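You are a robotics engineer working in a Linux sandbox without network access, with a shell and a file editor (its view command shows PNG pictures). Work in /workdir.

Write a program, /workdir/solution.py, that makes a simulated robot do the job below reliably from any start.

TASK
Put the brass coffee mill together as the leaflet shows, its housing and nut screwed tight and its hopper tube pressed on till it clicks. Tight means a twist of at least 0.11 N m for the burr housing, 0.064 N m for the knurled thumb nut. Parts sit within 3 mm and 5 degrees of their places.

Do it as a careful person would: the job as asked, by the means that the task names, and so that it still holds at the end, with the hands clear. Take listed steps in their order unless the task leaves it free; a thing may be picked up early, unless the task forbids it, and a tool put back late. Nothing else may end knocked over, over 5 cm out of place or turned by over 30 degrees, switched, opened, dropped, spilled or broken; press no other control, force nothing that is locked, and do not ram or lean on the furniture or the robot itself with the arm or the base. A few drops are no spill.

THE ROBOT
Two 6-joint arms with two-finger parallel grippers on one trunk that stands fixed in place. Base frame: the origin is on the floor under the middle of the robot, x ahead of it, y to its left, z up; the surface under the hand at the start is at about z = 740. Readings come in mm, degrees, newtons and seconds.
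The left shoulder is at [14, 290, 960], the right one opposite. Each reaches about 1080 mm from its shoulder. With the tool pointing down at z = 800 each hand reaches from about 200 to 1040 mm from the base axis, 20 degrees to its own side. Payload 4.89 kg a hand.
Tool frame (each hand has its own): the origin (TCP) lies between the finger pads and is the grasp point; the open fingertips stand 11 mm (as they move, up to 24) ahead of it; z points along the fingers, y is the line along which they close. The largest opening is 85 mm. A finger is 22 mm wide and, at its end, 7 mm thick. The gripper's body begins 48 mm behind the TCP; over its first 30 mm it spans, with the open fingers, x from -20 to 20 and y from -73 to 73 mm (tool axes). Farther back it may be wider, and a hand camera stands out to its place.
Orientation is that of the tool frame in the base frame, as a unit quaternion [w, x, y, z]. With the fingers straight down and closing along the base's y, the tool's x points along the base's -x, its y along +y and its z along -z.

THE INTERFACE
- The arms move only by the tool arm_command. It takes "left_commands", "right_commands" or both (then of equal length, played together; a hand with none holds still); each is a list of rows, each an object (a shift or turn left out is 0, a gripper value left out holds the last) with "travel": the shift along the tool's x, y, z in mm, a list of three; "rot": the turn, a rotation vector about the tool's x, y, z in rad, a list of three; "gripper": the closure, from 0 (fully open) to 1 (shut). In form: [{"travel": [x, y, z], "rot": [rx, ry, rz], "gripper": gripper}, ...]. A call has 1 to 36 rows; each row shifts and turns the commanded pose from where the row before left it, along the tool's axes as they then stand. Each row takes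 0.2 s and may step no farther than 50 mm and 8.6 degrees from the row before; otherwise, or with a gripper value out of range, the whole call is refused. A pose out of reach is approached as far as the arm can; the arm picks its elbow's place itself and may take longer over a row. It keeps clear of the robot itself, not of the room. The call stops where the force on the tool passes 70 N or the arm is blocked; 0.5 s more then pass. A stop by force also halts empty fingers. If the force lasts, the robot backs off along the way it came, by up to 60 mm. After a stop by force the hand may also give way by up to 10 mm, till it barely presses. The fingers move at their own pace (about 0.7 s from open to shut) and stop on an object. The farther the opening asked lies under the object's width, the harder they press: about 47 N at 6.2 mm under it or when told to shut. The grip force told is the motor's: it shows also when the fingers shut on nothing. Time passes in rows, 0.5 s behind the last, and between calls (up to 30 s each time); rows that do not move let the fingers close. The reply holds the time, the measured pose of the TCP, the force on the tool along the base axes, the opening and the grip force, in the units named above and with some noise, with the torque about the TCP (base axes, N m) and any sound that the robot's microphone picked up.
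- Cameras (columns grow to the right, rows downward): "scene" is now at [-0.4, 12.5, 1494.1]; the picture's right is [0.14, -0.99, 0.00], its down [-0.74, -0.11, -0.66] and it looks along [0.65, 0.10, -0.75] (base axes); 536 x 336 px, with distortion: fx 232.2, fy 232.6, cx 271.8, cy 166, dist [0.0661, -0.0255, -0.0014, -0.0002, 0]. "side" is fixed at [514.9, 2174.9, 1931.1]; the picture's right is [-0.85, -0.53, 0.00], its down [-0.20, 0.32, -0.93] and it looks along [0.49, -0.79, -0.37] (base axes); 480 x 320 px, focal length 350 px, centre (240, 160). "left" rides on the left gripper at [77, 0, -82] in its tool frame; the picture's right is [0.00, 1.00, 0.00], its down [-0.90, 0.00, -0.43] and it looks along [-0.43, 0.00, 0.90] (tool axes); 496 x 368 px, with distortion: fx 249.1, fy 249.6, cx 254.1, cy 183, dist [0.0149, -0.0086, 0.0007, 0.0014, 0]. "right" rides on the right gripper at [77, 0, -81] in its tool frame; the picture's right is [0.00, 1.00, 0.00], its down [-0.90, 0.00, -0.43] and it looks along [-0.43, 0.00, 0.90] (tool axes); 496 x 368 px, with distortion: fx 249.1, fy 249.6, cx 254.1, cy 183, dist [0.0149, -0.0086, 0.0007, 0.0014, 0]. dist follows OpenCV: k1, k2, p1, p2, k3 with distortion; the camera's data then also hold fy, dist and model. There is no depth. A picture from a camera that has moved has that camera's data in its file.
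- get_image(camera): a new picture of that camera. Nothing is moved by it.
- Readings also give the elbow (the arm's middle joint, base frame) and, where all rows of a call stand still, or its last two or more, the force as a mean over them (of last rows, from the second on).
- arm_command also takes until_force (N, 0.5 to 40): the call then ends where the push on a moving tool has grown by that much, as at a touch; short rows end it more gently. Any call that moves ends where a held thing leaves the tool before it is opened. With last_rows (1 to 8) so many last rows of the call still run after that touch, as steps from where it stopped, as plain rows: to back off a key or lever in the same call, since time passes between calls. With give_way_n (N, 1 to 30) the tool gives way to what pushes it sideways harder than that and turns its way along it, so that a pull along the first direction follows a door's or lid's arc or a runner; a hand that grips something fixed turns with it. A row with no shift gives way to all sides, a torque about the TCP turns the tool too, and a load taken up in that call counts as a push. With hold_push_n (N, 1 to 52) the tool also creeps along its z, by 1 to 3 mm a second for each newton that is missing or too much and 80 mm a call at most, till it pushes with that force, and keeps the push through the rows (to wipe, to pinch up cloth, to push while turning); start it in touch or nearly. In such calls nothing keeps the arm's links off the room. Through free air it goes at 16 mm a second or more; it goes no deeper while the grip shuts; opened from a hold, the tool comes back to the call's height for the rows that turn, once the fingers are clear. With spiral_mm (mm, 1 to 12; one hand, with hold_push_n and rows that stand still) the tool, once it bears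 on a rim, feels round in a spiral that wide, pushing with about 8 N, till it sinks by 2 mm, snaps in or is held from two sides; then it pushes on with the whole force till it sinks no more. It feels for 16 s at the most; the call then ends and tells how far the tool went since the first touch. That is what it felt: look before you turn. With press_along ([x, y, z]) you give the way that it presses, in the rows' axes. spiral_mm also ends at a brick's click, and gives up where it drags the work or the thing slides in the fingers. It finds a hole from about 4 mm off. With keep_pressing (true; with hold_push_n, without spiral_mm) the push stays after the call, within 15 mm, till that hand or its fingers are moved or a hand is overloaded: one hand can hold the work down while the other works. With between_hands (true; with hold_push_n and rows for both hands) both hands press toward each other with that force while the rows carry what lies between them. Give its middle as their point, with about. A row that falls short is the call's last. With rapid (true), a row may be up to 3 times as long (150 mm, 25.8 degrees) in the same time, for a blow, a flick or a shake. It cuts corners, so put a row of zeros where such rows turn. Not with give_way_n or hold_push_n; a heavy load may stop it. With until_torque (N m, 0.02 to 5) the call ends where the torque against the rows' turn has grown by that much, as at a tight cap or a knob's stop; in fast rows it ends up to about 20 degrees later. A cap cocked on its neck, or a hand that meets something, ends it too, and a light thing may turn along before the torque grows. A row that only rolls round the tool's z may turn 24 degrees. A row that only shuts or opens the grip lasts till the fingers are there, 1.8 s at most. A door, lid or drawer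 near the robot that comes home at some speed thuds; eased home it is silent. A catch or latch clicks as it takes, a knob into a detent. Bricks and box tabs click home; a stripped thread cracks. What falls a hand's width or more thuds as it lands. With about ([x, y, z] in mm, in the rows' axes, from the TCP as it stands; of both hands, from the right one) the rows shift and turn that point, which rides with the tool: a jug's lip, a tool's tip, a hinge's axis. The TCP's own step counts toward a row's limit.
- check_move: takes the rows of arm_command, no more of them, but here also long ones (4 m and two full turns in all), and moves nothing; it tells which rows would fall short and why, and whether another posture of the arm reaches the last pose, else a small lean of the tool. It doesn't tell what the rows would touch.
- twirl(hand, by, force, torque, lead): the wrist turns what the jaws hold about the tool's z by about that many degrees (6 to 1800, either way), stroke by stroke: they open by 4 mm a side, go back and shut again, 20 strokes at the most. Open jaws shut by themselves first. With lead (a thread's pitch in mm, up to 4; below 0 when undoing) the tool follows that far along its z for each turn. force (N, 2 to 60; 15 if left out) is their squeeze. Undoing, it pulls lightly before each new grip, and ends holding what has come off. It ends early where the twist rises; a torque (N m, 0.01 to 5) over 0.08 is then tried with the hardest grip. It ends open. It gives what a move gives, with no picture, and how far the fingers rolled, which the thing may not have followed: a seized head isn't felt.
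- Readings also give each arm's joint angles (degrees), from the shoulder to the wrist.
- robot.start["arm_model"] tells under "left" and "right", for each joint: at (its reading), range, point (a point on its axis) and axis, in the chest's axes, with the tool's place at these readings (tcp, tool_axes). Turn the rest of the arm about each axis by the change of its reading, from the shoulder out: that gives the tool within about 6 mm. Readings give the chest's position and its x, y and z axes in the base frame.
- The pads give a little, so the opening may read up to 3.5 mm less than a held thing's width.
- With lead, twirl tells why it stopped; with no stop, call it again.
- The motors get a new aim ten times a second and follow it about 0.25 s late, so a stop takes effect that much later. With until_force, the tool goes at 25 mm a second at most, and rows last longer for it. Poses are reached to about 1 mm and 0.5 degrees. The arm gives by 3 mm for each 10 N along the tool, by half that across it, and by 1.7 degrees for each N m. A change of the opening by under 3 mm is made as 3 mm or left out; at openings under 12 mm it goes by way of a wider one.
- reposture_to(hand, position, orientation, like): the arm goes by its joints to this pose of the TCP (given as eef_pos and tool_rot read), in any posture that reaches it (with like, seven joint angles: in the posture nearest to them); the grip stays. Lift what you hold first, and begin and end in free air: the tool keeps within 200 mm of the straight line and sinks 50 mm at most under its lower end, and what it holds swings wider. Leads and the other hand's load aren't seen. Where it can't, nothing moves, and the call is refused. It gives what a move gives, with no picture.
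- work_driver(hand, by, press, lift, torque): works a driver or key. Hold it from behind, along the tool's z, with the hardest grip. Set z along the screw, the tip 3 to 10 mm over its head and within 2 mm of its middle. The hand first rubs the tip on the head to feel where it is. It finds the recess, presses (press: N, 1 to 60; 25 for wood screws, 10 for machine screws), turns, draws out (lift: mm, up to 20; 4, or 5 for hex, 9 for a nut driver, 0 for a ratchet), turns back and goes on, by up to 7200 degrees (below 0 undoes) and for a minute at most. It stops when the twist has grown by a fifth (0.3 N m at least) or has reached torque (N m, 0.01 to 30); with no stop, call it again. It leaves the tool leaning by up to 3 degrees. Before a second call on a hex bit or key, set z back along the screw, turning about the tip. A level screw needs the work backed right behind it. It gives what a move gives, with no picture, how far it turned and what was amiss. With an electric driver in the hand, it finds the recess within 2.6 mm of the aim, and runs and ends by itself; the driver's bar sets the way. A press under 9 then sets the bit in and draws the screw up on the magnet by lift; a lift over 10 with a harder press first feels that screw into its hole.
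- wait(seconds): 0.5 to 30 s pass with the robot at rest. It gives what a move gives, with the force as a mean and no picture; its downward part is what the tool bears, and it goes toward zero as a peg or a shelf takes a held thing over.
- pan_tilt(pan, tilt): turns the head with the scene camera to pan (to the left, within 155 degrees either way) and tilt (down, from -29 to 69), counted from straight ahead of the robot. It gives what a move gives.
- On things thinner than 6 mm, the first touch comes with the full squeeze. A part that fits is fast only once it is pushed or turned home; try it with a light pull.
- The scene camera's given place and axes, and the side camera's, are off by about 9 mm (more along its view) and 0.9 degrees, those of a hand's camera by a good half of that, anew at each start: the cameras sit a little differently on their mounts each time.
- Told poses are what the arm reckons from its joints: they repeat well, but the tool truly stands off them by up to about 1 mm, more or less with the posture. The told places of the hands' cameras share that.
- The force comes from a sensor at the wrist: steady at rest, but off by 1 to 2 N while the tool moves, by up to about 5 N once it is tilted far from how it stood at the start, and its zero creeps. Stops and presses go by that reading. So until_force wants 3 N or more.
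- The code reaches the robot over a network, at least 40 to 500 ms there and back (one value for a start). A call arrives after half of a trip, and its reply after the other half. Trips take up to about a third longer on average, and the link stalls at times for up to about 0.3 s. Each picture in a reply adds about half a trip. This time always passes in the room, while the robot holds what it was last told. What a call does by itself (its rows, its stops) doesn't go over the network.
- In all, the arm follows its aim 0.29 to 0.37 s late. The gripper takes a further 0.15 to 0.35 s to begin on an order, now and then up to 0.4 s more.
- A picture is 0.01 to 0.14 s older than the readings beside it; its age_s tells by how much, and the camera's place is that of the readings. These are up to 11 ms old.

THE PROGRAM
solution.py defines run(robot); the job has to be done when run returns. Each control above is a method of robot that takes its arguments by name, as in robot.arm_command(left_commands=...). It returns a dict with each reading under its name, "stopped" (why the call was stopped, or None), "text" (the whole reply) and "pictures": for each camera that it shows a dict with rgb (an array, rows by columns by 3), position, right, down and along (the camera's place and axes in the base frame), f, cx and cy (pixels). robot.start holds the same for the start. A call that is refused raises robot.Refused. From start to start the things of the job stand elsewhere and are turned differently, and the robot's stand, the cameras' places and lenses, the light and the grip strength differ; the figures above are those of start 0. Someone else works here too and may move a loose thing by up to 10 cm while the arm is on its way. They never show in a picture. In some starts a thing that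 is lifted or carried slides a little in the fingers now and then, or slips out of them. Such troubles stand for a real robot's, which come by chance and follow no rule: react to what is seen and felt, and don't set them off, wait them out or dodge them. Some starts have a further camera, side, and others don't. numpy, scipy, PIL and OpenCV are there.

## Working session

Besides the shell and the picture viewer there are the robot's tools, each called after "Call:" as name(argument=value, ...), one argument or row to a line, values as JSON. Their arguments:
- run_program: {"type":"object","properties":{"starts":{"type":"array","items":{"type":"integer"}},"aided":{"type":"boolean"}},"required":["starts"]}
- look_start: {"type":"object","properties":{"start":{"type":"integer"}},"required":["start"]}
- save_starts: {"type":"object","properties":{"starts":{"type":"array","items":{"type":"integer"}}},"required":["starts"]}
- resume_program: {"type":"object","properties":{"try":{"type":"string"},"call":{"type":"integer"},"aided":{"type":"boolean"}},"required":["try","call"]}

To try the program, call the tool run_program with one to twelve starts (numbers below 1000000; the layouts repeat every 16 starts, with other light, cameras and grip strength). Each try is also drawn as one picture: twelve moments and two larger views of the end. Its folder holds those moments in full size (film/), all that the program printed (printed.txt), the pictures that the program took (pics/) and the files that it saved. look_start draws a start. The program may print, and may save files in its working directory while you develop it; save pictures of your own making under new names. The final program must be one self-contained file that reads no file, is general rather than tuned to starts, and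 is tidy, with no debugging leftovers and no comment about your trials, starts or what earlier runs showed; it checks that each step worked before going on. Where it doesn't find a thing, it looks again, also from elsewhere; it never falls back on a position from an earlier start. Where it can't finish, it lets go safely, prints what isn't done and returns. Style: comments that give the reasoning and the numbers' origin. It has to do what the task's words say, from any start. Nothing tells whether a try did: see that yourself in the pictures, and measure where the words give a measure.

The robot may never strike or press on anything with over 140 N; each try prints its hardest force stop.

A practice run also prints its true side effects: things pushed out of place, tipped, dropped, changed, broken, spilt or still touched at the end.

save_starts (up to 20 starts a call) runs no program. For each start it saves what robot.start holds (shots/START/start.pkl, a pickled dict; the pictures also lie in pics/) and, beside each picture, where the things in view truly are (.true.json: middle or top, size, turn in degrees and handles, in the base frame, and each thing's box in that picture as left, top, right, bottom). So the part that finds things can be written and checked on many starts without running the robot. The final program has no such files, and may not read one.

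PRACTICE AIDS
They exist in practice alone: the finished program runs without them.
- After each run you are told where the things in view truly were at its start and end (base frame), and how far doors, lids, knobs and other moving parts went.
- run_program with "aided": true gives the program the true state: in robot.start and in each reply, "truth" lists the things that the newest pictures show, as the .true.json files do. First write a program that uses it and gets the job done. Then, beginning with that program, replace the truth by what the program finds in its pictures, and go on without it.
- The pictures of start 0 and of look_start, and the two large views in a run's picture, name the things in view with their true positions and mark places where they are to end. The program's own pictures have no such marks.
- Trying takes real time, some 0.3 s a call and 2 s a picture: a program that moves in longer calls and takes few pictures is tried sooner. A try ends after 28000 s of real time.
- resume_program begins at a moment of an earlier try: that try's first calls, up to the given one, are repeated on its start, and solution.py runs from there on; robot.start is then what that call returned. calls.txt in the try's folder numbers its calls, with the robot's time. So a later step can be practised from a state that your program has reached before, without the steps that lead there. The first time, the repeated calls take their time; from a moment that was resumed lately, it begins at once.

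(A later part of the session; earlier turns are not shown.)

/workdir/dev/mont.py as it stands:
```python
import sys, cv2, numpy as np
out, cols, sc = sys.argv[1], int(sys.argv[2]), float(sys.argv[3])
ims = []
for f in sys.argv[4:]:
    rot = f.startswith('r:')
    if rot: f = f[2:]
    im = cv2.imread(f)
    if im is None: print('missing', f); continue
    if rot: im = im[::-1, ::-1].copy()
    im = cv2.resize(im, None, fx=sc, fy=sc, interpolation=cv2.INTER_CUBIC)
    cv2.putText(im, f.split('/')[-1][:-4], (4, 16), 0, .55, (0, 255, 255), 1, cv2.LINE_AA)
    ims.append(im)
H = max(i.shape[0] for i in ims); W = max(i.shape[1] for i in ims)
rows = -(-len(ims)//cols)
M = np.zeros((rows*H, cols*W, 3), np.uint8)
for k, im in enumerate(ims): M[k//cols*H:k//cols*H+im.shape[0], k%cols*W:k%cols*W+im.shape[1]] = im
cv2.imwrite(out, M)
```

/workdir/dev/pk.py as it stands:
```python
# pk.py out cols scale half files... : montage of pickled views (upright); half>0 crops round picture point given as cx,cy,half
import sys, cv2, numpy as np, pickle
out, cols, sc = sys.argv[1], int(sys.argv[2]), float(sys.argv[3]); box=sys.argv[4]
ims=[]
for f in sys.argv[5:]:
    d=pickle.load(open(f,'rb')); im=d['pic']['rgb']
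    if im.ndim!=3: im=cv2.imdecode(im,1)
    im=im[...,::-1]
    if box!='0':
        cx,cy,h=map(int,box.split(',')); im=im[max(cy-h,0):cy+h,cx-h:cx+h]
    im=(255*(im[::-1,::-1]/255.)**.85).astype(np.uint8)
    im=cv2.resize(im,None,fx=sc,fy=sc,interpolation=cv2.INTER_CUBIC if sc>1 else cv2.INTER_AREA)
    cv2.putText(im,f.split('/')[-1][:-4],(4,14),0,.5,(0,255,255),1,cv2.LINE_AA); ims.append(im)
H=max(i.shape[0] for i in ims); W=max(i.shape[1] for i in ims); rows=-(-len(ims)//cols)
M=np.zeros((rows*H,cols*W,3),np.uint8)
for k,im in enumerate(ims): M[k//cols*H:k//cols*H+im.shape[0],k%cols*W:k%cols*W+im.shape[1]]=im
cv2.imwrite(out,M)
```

View /tmp/m.png

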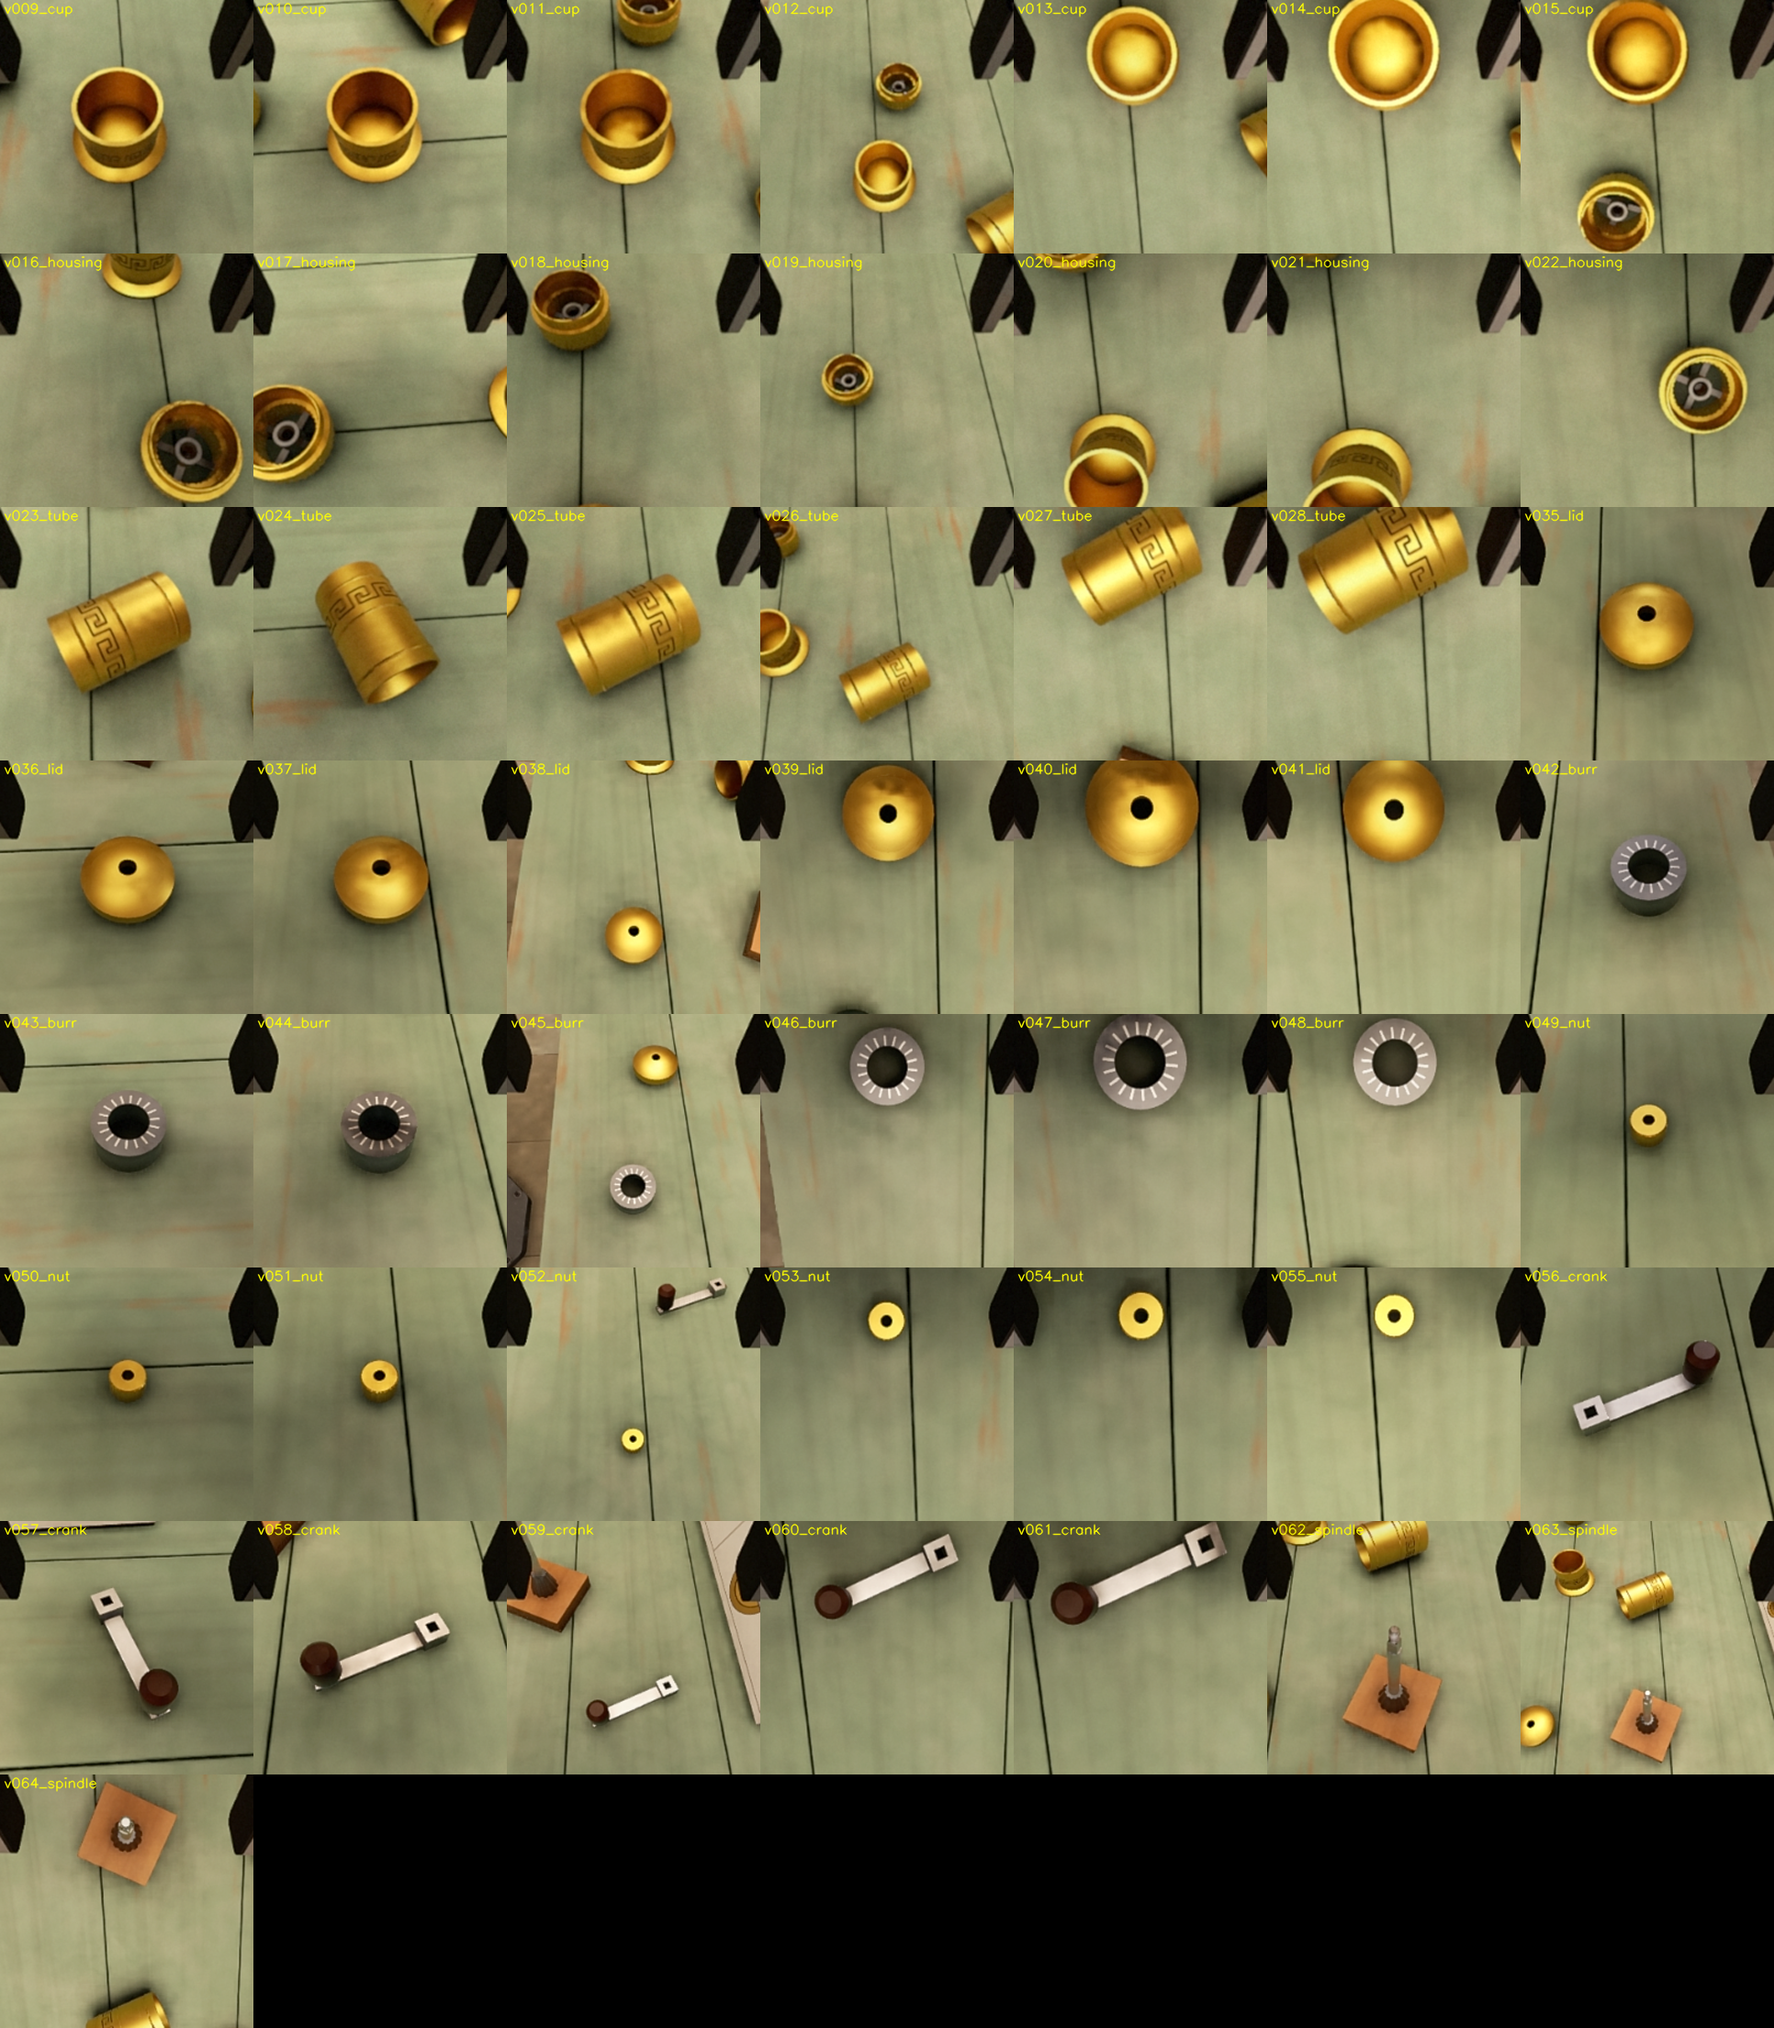

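Call:
run_program(
  starts=[16,19,21,22,25,30,31,45],
  aided=true,
)

```text
start 16: the program ran to its end; ended at 30 s after 20 calls; force stops 0; side effects: none; picture: runs/026_start16/film.png
truly, at the start (base frame, mm): mill cup middle [888.0, -241.0, 762.0], turned 6.0 degrees; burr spindle middle [818.0, -107.0, 813.0], turned -99.0 degrees; ring burr middle [609.0, 146.0, 752.0], turned -84.0 degrees; domed lid middle [659.0, 332.0, 750.0], turned 157.0 degrees; mill crank middle [688.0, -244.0, 756.0], turned -55.0 degrees; burr housing middle [836.0, 10.0, 756.0], turned -113.0 degrees; hopper tube middle [602.0, 74.0, 765.0], turned -7.0 degrees; knurled thumb nut middle [565.0, -159.0, 746.0], turned -163.0 degrees; spindle block middle [818.0, -107.0, 749.0], turned -99.0 degrees
truly, at the end (base frame, mm): mill cup middle [888.0, -241.0, 762.0], turned 6.0 degrees; burr spindle middle [818.0, -107.0, 813.0], turned -99.0 degrees; ring burr middle [609.0, 146.0, 752.0], turned -84.0 degrees; domed lid middle [659.0, 332.0, 750.0], turned 157.0 degrees; mill crank middle [688.0, -244.0, 756.0], turned -55.0 degrees; burr housing middle [836.0, 10.0, 756.0], turned -113.0 degrees; hopper tube middle [602.0, 74.0, 765.0], turned -7.0 degrees; knurled thumb nut middle [565.0, -159.0, 746.0], turned -163.0 degrees

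start 19: the program ran to its end; ended at 26 s after 20 calls; force stops 0; side effects: none; picture: runs/026_start19/film.png
truly, at the start (base frame, mm): mill cup middle [815.0, -75.0, 762.0], turned 157.0 degrees; burr spindle middle [957.0, 9.0, 813.0], turned -69.0 degrees; ring burr middle [838.0, 47.0, 752.0], turned 167.0 degrees; domed lid middle [686.0, 90.0, 750.0], turned -143.0 degrees; mill crank middle [906.0, -259.0, 756.0], turned -167.0 degrees; burr housing middle [682.0, 1.0, 756.0], turned 145.0 degrees; hopper tube middle [903.0, 228.0, 765.0], turned 134.0 degrees; knurled thumb nut middle [923.0, 125.0, 746.0], turned 69.0 degrees
truly, at the end (base frame, mm): mill cup middle [815.0, -75.0, 762.0], turned 157.0 degrees; burr spindle middle [957.0, 9.0, 813.0], turned -69.0 degrees; ring burr middle [838.0, 47.0, 752.0], turned 167.0 degrees; domed lid middle [686.0, 90.0, 750.0], turned -143.0 degrees; mill crank middle [906.0, -259.0, 756.0], turned -167.0 degrees; burr housing middle [682.0, 1.0, 756.0], turned 145.0 degrees; hopper tube middle [903.0, 228.0, 765.0], turned 134.0 degrees; knurled thumb nut middle [923.0, 125.0, 746.0], turned 69.0 degrees

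start 21: the program ran to its end; ended at 29 s after 20 calls; force stops 0; side effects: none; picture: runs/026_start21/film.png
truly, at the start (base frame, mm): mill cup middle [625.0, -144.0, 762.0], turned -110.0 degrees; burr spindle middle [669.0, 46.0, 813.0], turned -59.0 degrees; ring burr middle [816.0, 194.0, 752.0], turned -101.0 degrees; domed lid middle [589.0, 231.0, 750.0], turned -165.0 degrees; mill crank middle [800.0, 261.0, 756.0], turned -23.0 degrees; burr housing middle [727.0, 165.0, 756.0], turned 114.0 degrees; hopper tube middle [764.0, 345.0, 765.0], turned -15.0 degrees; knurled thumb nut middle [533.0, 43.0, 746.0], turned 12.0 degrees; spindle block middle [668.0, 46.0, 749.0], turned -59.0 degrees
truly, at the end (base frame, mm): mill cup middle [625.0, -144.0, 762.0], turned -110.0 degrees; burr spindle middle [669.0, 46.0, 813.0], turned -59.0 degrees; ring burr middle [816.0, 194.0, 752.0], turned -101.0 degrees; domed lid middle [589.0, 231.0, 750.0], turned -165.0 degrees; mill crank middle [800.0, 261.0, 756.0], turned -23.0 degrees; burr housing middle [727.0, 165.0, 756.0], turned 114.0 degrees; hopper tube middle [764.0, 345.0, 765.0], turned -15.0 degrees; knurled thumb nut middle [533.0, 43.0, 746.0], turned 12.0 degrees

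start 22: the program ran to its end; ended at 28 s after 20 calls; force stops 0; side effects: none; picture: runs/026_start22/film.png
truly, at the start (base frame, mm): mill cup middle [779.0, 4.0, 762.0], turned 1.0 degrees; burr spindle middle [918.0, -119.0, 813.0], turned -96.0 degrees; ring burr middle [817.0, -99.0, 752.0], turned 25.0 degrees; domed lid middle [756.0, 215.0, 750.0], turned 135.0 degrees; mill crank middle [804.0, -228.0, 756.0], turned 19.0 degrees; burr housing middle [853.0, 143.0, 756.0], turned -44.0 degrees; hopper tube middle [653.0, 32.0, 765.0], turned 80.0 degrees; knurled thumb nut middle [948.0, 56.0, 746.0], turned 142.0 degrees
truly, at the end (base frame, mm): mill cup middle [779.0, 4.0, 762.0], turned 1.0 degrees; burr spindle middle [918.0, -119.0, 813.0], turned -96.0 degrees; ring burr middle [817.0, -99.0, 752.0], turned 25.0 degrees; domed lid middle [756.0, 215.0, 750.0], turned 135.0 degrees; mill crank middle [804.0, -228.0, 756.0], turned 19.0 degrees; burr housing middle [853.0, 143.0, 756.0], turned -44.0 degrees; hopper tube middle [653.0, 32.0, 765.0], turned 80.0 degrees; knurled thumb nut middle [948.0, 56.0, 746.0], turned 142.0 degrees

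start 25: the program ran to its end; ended at 25 s after 20 calls; force stops 0; side effects: none; picture: runs/026_start25/film.png
truly, at the start (base frame, mm): mill cup middle [643.0, 276.0, 762.0], turned 131.0 degrees; burr spindle middle [729.0, 134.0, 813.0], turned -100.0 degrees; ring burr middle [634.0, 140.0, 752.0], turned -176.0 degrees; domed lid middle [516.0, 318.0, 750.0], turned -148.0 degrees; mill crank middle [775.0, 243.0, 756.0], turned 17.0 degrees; burr housing middle [679.0, 542.0, 756.0], turned -73.0 degrees; hopper tube middle [671.0, 406.0, 765.0], turned 81.0 degrees; knurled thumb nut middle [553.0, 155.0, 746.0], turned 94.0 degrees; spindle block middle [729.0, 135.0, 749.0], turned -100.0 degrees
truly, at the end (base frame, mm): mill cup middle [643.0, 276.0, 762.0], turned 131.0 degrees; burr spindle middle [729.0, 134.0, 813.0], turned -100.0 degrees; ring burr middle [634.0, 140.0, 752.0], turned -176.0 degrees; domed lid middle [516.0, 318.0, 750.0], turned -148.0 degrees; mill crank middle [775.0, 243.0, 756.0], turned 17.0 degrees; burr housing middle [679.0, 542.0, 756.0], turned -73.0 degrees; hopper tube middle [671.0, 406.0, 765.0], turned 81.0 degrees; knurled thumb nut middle [553.0, 155.0, 746.0], turned 94.0 degrees

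start 30: the program ran to its end; ended at 28 s after 20 calls; force stops 0; side effects: none; picture: runs/026_start30/film.png
truly, at the start (base frame, mm): mill cup middle [780.0, 32.0, 762.0], turned 124.0 degrees; burr spindle middle [925.0, 21.0, 813.0], turned -50.0 degrees; ring burr middle [693.0, -92.0, 752.0], turned -104.0 degrees; domed lid middle [872.0, 388.0, 750.0], turned 94.0 degrees; mill crank middle [921.0, -212.0, 756.0], turned 65.0 degrees; burr housing middle [705.0, 304.0, 756.0], turned -78.0 degrees; hopper tube middle [913.0, 185.0, 765.0], turned -66.0 degrees; knurled thumb nut middle [964.0, 113.0, 746.0], turned -166.0 degrees
truly, at the end (base frame, mm): mill cup middle [780.0, 32.0, 762.0], turned 124.0 degrees; burr spindle middle [925.0, 21.0, 813.0], turned -50.0 degrees; ring burr middle [693.0, -92.0, 752.0], turned -104.0 degrees; domed lid middle [872.0, 388.0, 750.0], turned 94.0 degrees; mill crank middle [921.0, -212.0, 756.0], turned 65.0 degrees; burr housing middle [705.0, 304.0, 756.0], turned -78.0 degrees; hopper tube middle [913.0, 185.0, 765.0], turned -66.0 degrees; knurled thumb nut middle [964.0, 113.0, 746.0], turned -166.0 degrees

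start 31: the program ran to its end; ended at 32 s after 20 calls; force stops 0; side effects: none; picture: runs/026_start31/film.png
truly, at the start (base frame, mm): mill cup middle [802.0, 173.0, 762.0], turned -159.0 degrees; burr spindle middle [830.0, 30.0, 813.0], turned -103.0 degrees; ring burr middle [650.0, 14.0, 752.0], turned -130.0 degrees; domed lid middle [775.0, 509.0, 750.0], turned 157.0 degrees; mill crank middle [600.0, 219.0, 756.0], turned 56.0 degrees; burr housing middle [848.0, 334.0, 756.0], turned -27.0 degrees; hopper tube middle [689.0, 371.0, 765.0], turned 23.0 degrees; knurled thumb nut middle [950.0, -169.0, 746.0], turned 40.0 degrees; spindle block middle [830.0, 30.0, 749.0], turned -103.0 degrees
truly, at the end (base frame, mm): mill cup middle [802.0, 173.0, 762.0], turned -159.0 degrees; burr spindle middle [830.0, 30.0, 813.0], turned -103.0 degrees; ring burr middle [650.0, 14.0, 752.0], turned -130.0 degrees; domed lid middle [775.0, 509.0, 750.0], turned 157.0 degrees; mill crank middle [600.0, 219.0, 756.0], turned 56.0 degrees; burr housing middle [848.0, 334.0, 756.0], turned -27.0 degrees; hopper tube middle [689.0, 371.0, 765.0], turned 23.0 degrees; knurled thumb nut middle [950.0, -169.0, 746.0], turned 40.0 degrees

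start 45: the program ran to its end; ended at 33 s after 20 calls; force stops 0; side effects: none; picture: runs/026_start45/film.png
truly, at the start (base frame, mm): mill cup middle [797.0, 163.0, 762.0], turned 80.0 degrees; burr spindle middle [810.0, -191.0, 813.0], turned -73.0 degrees; ring burr middle [599.0, -57.0, 752.0], turned -105.0 degrees; domed lid middle [572.0, 148.0, 750.0], turned 108.0 degrees; mill crank middle [538.0, -406.0, 756.0], turned -103.0 degrees; burr housing middle [761.0, -35.0, 756.0], turned -42.0 degrees; hopper tube middle [611.0, 34.0, 765.0], turned -131.0 degrees; knurled thumb nut middle [837.0, -267.0, 746.0], turned 172.0 degrees
truly, at the end (base frame, mm): mill cup middle [797.0, 163.0, 762.0], turned 80.0 degrees; burr spindle middle [810.0, -191.0, 813.0], turned -73.0 degrees; ring burr middle [599.0, -57.0, 752.0], turned -105.0 degrees; domed lid middle [572.0, 148.0, 750.0], turned 108.0 degrees; mill crank middle [538.0, -406.0, 756.0], turned -103.0 degrees; burr housing middle [761.0, -35.0, 756.0], turned -42.0 degrees; hopper tube middle [611.0, 34.0, 765.0], turned -131.0 degrees; knurled thumb nut middle [837.0, -267.0, 746.0], turned 172.0 degrees
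```

```bash
cd /workdir; python3 dev/pk.py /tmp/m.png 4 .9 0 runs/026_start19/v*.pkl runs/026_start25/v00[1-4]*.pkl runs/026_start30/v00[2367]*.pkl; python3 dev/pk.py /tmp/m2.png 3 2.2 256,268,135 runs/025_start12/v06[5679]*.pkl runs/025_start12/v070*.pkl runs/025_start12/v029*.pkl
```

```text
(no output)
```

View /tmp/m.png

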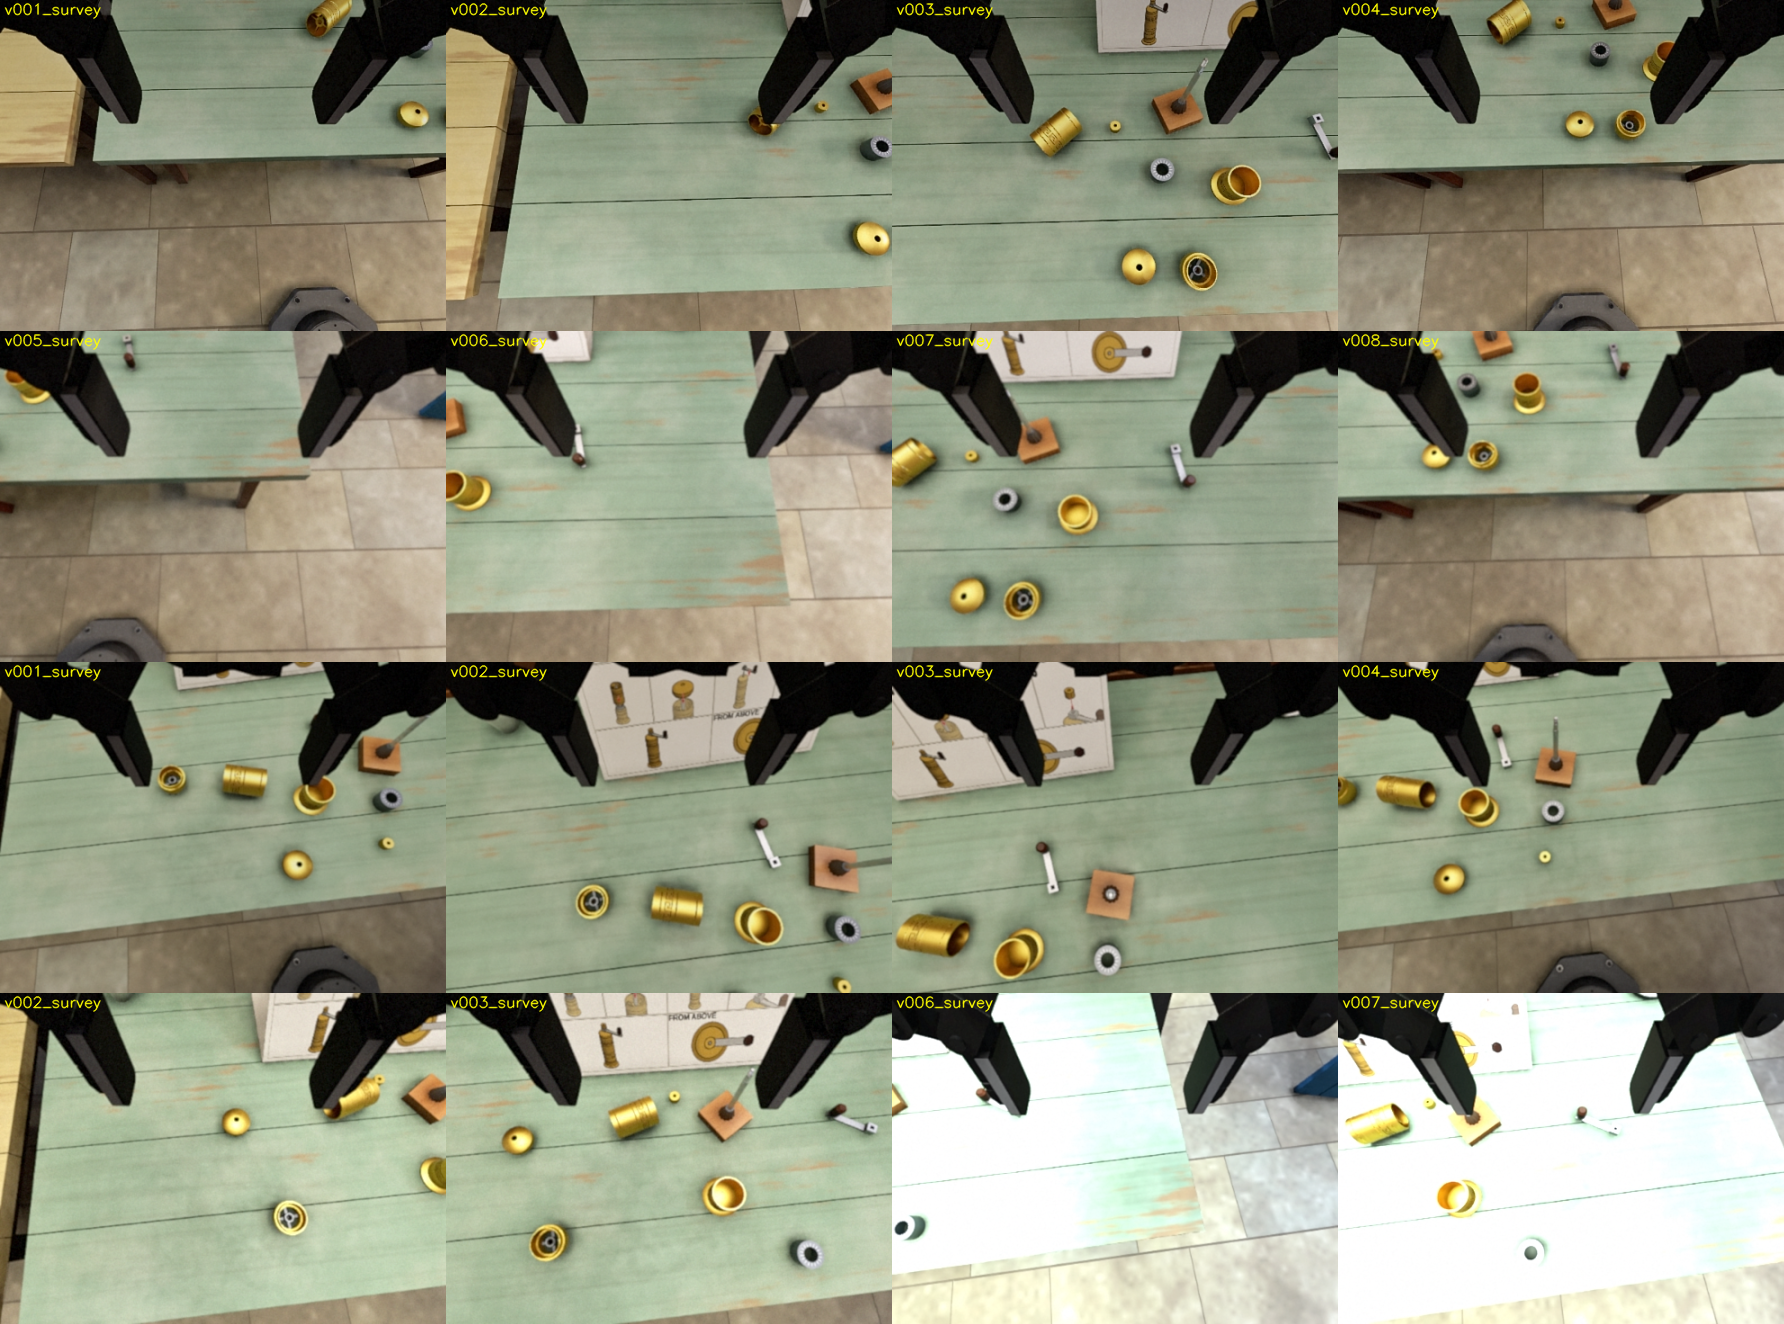

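View /tmp/m2.png

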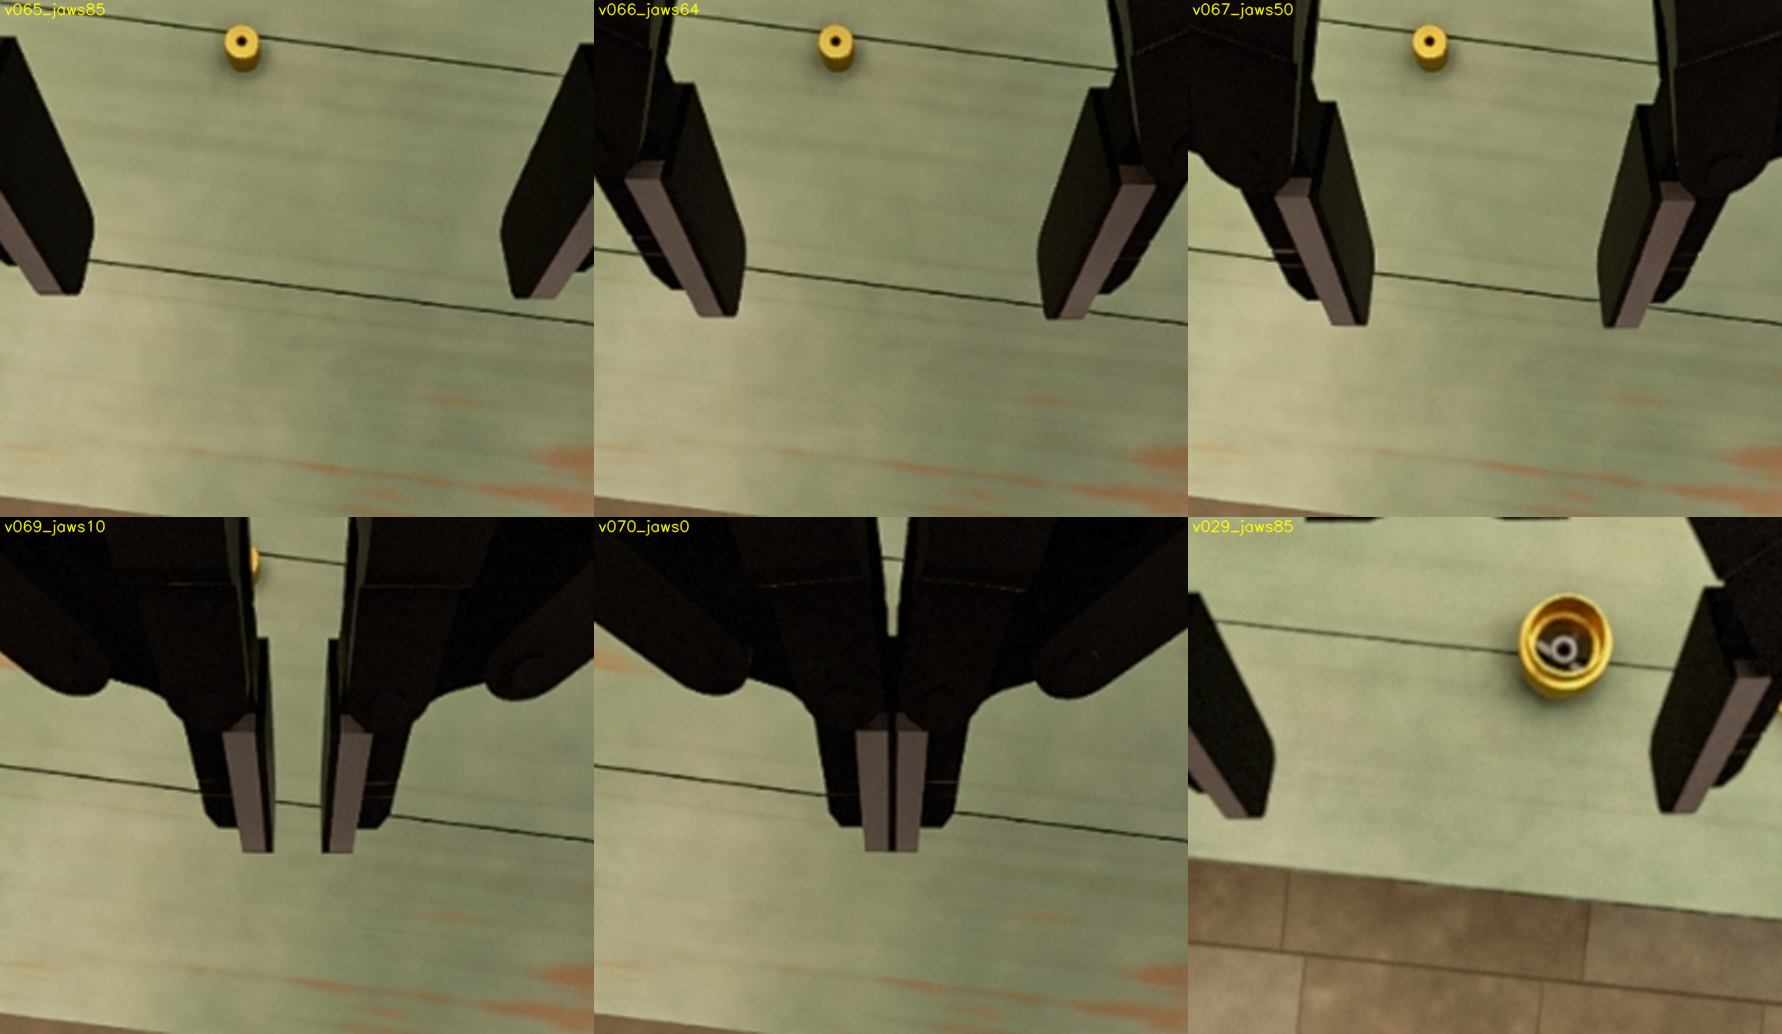

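```bash
cd /workdir; python3 - <<'E'
import pickle,glob,numpy as np,cv2,os
for d in sorted(glob.glob('runs/026*')):
    o=[]
    for f in sorted(glob.glob(d+'/v*.pkl')):
        p=pickle.load(open(f,'rb'))['pic']; im=p['rgb']; o.append(f"{im.mean():.0f}/{(im.min(2)>250).mean():.2f}")
    print(d,' '.join(o))
print([k for k in p], os.listdir('runs/026_start30/pics'))
o=[]
for f in sorted(glob.glob('runs/025*/v*.pkl')):
    im=pickle.load(open(f,'rb'))['pic']['rgb']; o.append(f"{im.mean():.0f}")
print(' '.join(o))
for s in range(16):
    st=pickle.load(open(f'shots/{s}/start.pkl','rb')); print(s,[int(st['pictures'][c]['rgb'].mean()) for c in ('left','right')],end='; ')
E
python3 dev/pk.py /tmp/m.png 4 .7 0 runs/026_start30/v00[5-8]*.pkl
```

```text
runs/026_start16 98/0.00 87/0.00 95/0.00 86/0.00 71/0.00 85/0.00 78/0.00 81/0.00
runs/026_start19 95/0.00 114/0.00 110/0.00 101/0.00 117/0.00 137/0.00 122/0.00 117/0.00
runs/026_start21 97/0.00 101/0.00 113/0.00 102/0.00 97/0.00 107/0.00 103/0.00 106/0.00
runs/026_start22 85/0.00 100/0.00 112/0.00 89/0.00 82/0.00 103/0.00 100/0.00 86/0.00
runs/026_start25 103/0.00 117/0.00 114/0.00 103/0.00 84/0.00 93/0.00 106/0.00 107/0.00
runs/026_start30 127/0.00 145/0.00 148/0.00 111/0.00 167/0.07 200/0.25 219/0.55 182/0.19
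runs/026_start31 81/0.00 89/0.00 93/0.00 76/0.00 77/0.00 85/0.00 84/0.00 73/0.00
runs/026_start45 129/0.00 146/0.00 134/0.00 120/0.00 120/0.00 136/0.01 154/0.00 128/0.00
['position', 'right', 'down', 'along', 'f', 'cx', 'cy', 'fy', 'dist', 'model', 'age_s', 'rgb'] ['021_right.json', '007_left.json', '016_right.json', '000_scene.png', '000_left.json', '018_right.png', '000_left.png', '010_left.json', '000_scene.json', '023_right.png', '021_right.png', '016_right.png', '012_left.png', '000_right.png', '018_right.json', '010_left.png', '007_left.png', '023_right.json', '005_left.json', '000_side.json', '012_left.json', '005_left.png', '000_right.json', '000_side.png']
96 116 120 112 91 108 121 104 96 114 106 108 103 113 110 96 111 106 107 103 104 106 109 102 114 117 119 113 92 88 84 89 93 95 97 98 97 106 95 99 108 99 106 104 105 98 95 101 104 95 100 113 101 96 126 107 102 110 112 104 102 111 122 114 91 84 91 95 84 81
0 [94, 95]; 1 [106, 105]; 2 [104, 84]; 3 [80, 98]; 4 [90, 85]; 5 [91, 100]; 6 [79, 79]; 7 [106, 94]; 8 [85, 90]; 9 [77, 73]; 10 [107, 117]; 11 [99, 96]; 12 [106, 109]; 13 [100, 89]; 14 [79, 83]; 15 [112, 116]; 
```

View /tmp/m.png

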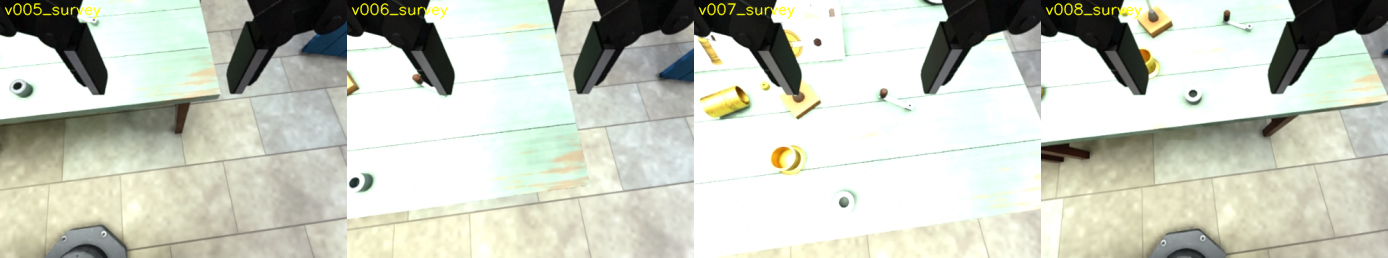

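```bash
cd /workdir; python3 dev/mont.py /tmp/m.png 4 .7 r:runs/026_start30/pics/000_right.png r:runs/026_start30/pics/000_left.png runs/026_start30/pics/000_scene.png r:runs/026_start30/pics/005_left.png; cat runs/026_start30/pics/016_right.json; cat runs/026_start30/calls.txt | tr '\n' ';'
```

```text
{"position": [478.9, -450.4, 1131.8], "right": [0.0011, 1.0, -0.0039], "down": [0.9643, -0.0, 0.2647], "along": [0.2647, -0.0041, -0.9643], "f": 249.1, "cx": 254.1, "cy": 183.0, "fy": 249.6, "dist": [0.0149, -0.0086, 0.0007, 0.0014, 0], "model": "radial", "age_s": 0.033}1 2.2 s arm_command;2 4.0 s arm_command;3 5.2 s arm_command;4 5.4 s get_image;5 7.5 s arm_command;6 7.7 s get_image;7 10.8 s arm_command;8 11.0 s get_image;9 14.0 s arm_command;10 14.2 s get_image;11 16.7 s arm_command;12 18.0 s arm_command;13 18.2 s get_image;14 20.3 s arm_command;15 20.5 s get_image;16 22.9 s arm_command;17 23.1 s get_image;18 25.2 s arm_command;19 25.4 s get_image;20 27.9 s arm_command;
```

View /tmp/m.png

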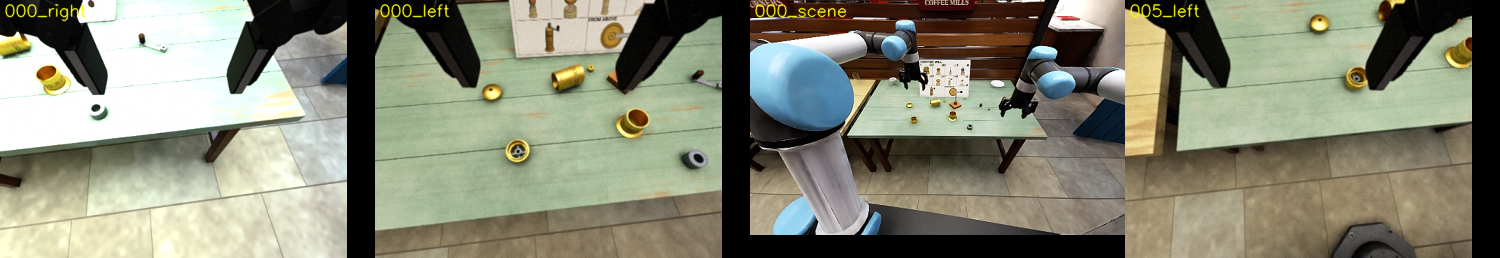

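Call:
save_starts(
  starts=[46,62,78,94,110,35,51,67,83,38,54,36,52,68,41,57,42,47,43,40],
)

```text
shots/46: start.pkl, pics/000_scene.true.json, pics/000_right.true.json, pics/000_left.true.json, pics/000_side.true.json
shots/62: start.pkl, pics/000_scene.true.json, pics/000_right.true.json, pics/000_left.true.json, pics/000_side.true.json
shots/78: start.pkl, pics/000_scene.true.json, pics/000_right.true.json, pics/000_left.true.json, pics/000_side.true.json
shots/94: start.pkl, pics/000_scene.true.json, pics/000_right.true.json, pics/000_left.true.json, pics/000_side.true.json
shots/110: start.pkl, pics/000_scene.true.json, pics/000_right.true.json, pics/000_left.true.json, pics/000_side.true.json
shots/35: start.pkl, pics/000_scene.true.json, pics/000_right.true.json, pics/000_left.true.json, pics/000_side.true.json
shots/51: start.pkl, pics/000_scene.true.json, pics/000_right.true.json, pics/000_left.true.json, pics/000_side.true.json
shots/67: start.pkl, pics/000_scene.true.json, pics/000_right.true.json, pics/000_left.true.json, pics/000_side.true.json
shots/83: start.pkl, pics/000_scene.true.json, pics/000_right.true.json, pics/000_left.true.json, pics/000_side.true.json
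shots/38: start.pkl, pics/000_scene.true.json, pics/000_right.true.json, pics/000_left.true.json, pics/000_side.true.json
shots/54: start.pkl, pics/000_scene.true.json, pics/000_right.true.json, pics/000_left.true.json, pics/000_side.true.json
shots/36: start.pkl, pics/000_scene.true.json, pics/000_right.true.json, pics/000_left.true.json, pics/000_side.true.json
shots/52: start.pkl, pics/000_scene.true.json, pics/000_right.true.json, pics/000_left.true.json, pics/000_side.true.json
shots/68: start.pkl, pics/000_scene.true.json, pics/000_right.true.json, pics/000_left.true.json, pics/000_side.true.json
shots/41: start.pkl, pics/000_scene.true.json, pics/000_right.true.json, pics/000_left.true.json, pics/000_side.true.json
shots/57: start.pkl, pics/000_scene.true.json, pics/000_right.true.json, pics/000_left.true.json, pics/000_side.true.json
shots/42: start.pkl, pics/000_scene.true.json, pics/000_right.true.json, pics/000_left.true.json, pics/000_side.true.json
shots/47: start.pkl, pics/000_scene.true.json, pics/000_right.true.json, pics/000_left.true.json, pics/000_side.true.json
shots/43: start.pkl, pics/000_scene.true.json, pics/000_right.true.json, pics/000_left.true.json, pics/000_side.true.json
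shots/40: start.pkl, pics/000_scene.true.json, pics/000_right.true.json, pics/000_left.true.json, pics/000_side.true.json
```

```bash
cd /workdir; python3 - <<'E'
import pickle,glob,numpy as np,cv2,os
for d in sorted(glob.glob('shots/*'),key=lambda s:(int(s[6:])%16,int(s[6:]))):
    st=pickle.load(open(d+'/start.pkl','rb')); o=[]
    for c in ('left','right'):
        im=st['pictures'][c]['rgb'][200:260,190:320].reshape(-1,3); o.append(tuple(np.median(im,0).astype(int).tolist()))
    print(int(d[6:])%16,d[6:],*o,end=' | ')
E
```

```text
0 0 (132, 132, 95) (128, 134, 97) | 1 1 (138, 149, 109) (125, 136, 98) | 2 2 (126, 134, 99) (101, 109, 79) | 3 3 (122, 131, 105) (134, 145, 116) | 3 35 (154, 152, 109) (130, 134, 95) | 3 51 (137, 147, 124) (161, 179, 153) | 3 67 (116, 125, 95) (135, 136, 105) | 3 83 (155, 175, 153) (121, 136, 122) | 4 4 (119, 127, 97) (99, 109, 84) | 4 36 (103, 112, 95) (108, 126, 104) | 4 52 (171, 174, 130) (172, 177, 133) | 4 68 (114, 115, 86) (95, 103, 80) | 5 5 (105, 110, 84) (120, 138, 116) | 6 6 (110, 124, 98) (95, 110, 86) | 6 38 (160, 163, 125) (162, 175, 137) | 6 54 (153, 155, 120) (141, 149, 115) | 7 7 (122, 135, 104) (108, 122, 97) | 8 8 (108, 120, 88) (115, 124, 88) | 8 40 (119, 129, 93) (124, 128, 91) | 9 9 (97, 100, 68) (96, 103, 75) | 9 41 (155, 165, 128) (134, 134, 103) | 9 57 (147, 165, 140) (138, 155, 127) | 10 10 (146, 145, 108) (165, 166, 125) | 10 42 (154, 155, 105) (125, 125, 85) | 11 11 (122, 137, 108) (132, 139, 107) | 11 43 (124, 129, 97) (125, 136, 107) | 12 12 (157, 159, 112) (141, 142, 98) | 13 13 (138, 146, 110) (108, 115, 86) | 14 14 (106, 110, 80) (125, 130, 95) | 14 46 (174, 169, 118) (161, 175, 131) | 14 62 (98, 128, 106) (103, 109, 84) | 14 78 (103, 114, 88) (160, 167, 133) | 14 94 (129, 146, 114) (164, 178, 141) | 14 110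 (133, 133, 96) (128, 129, 99) | 15 15 (128, 143, 110) (135, 148, 115) | 15 47 (151, 147, 106) (122, 136, 106) | 
```

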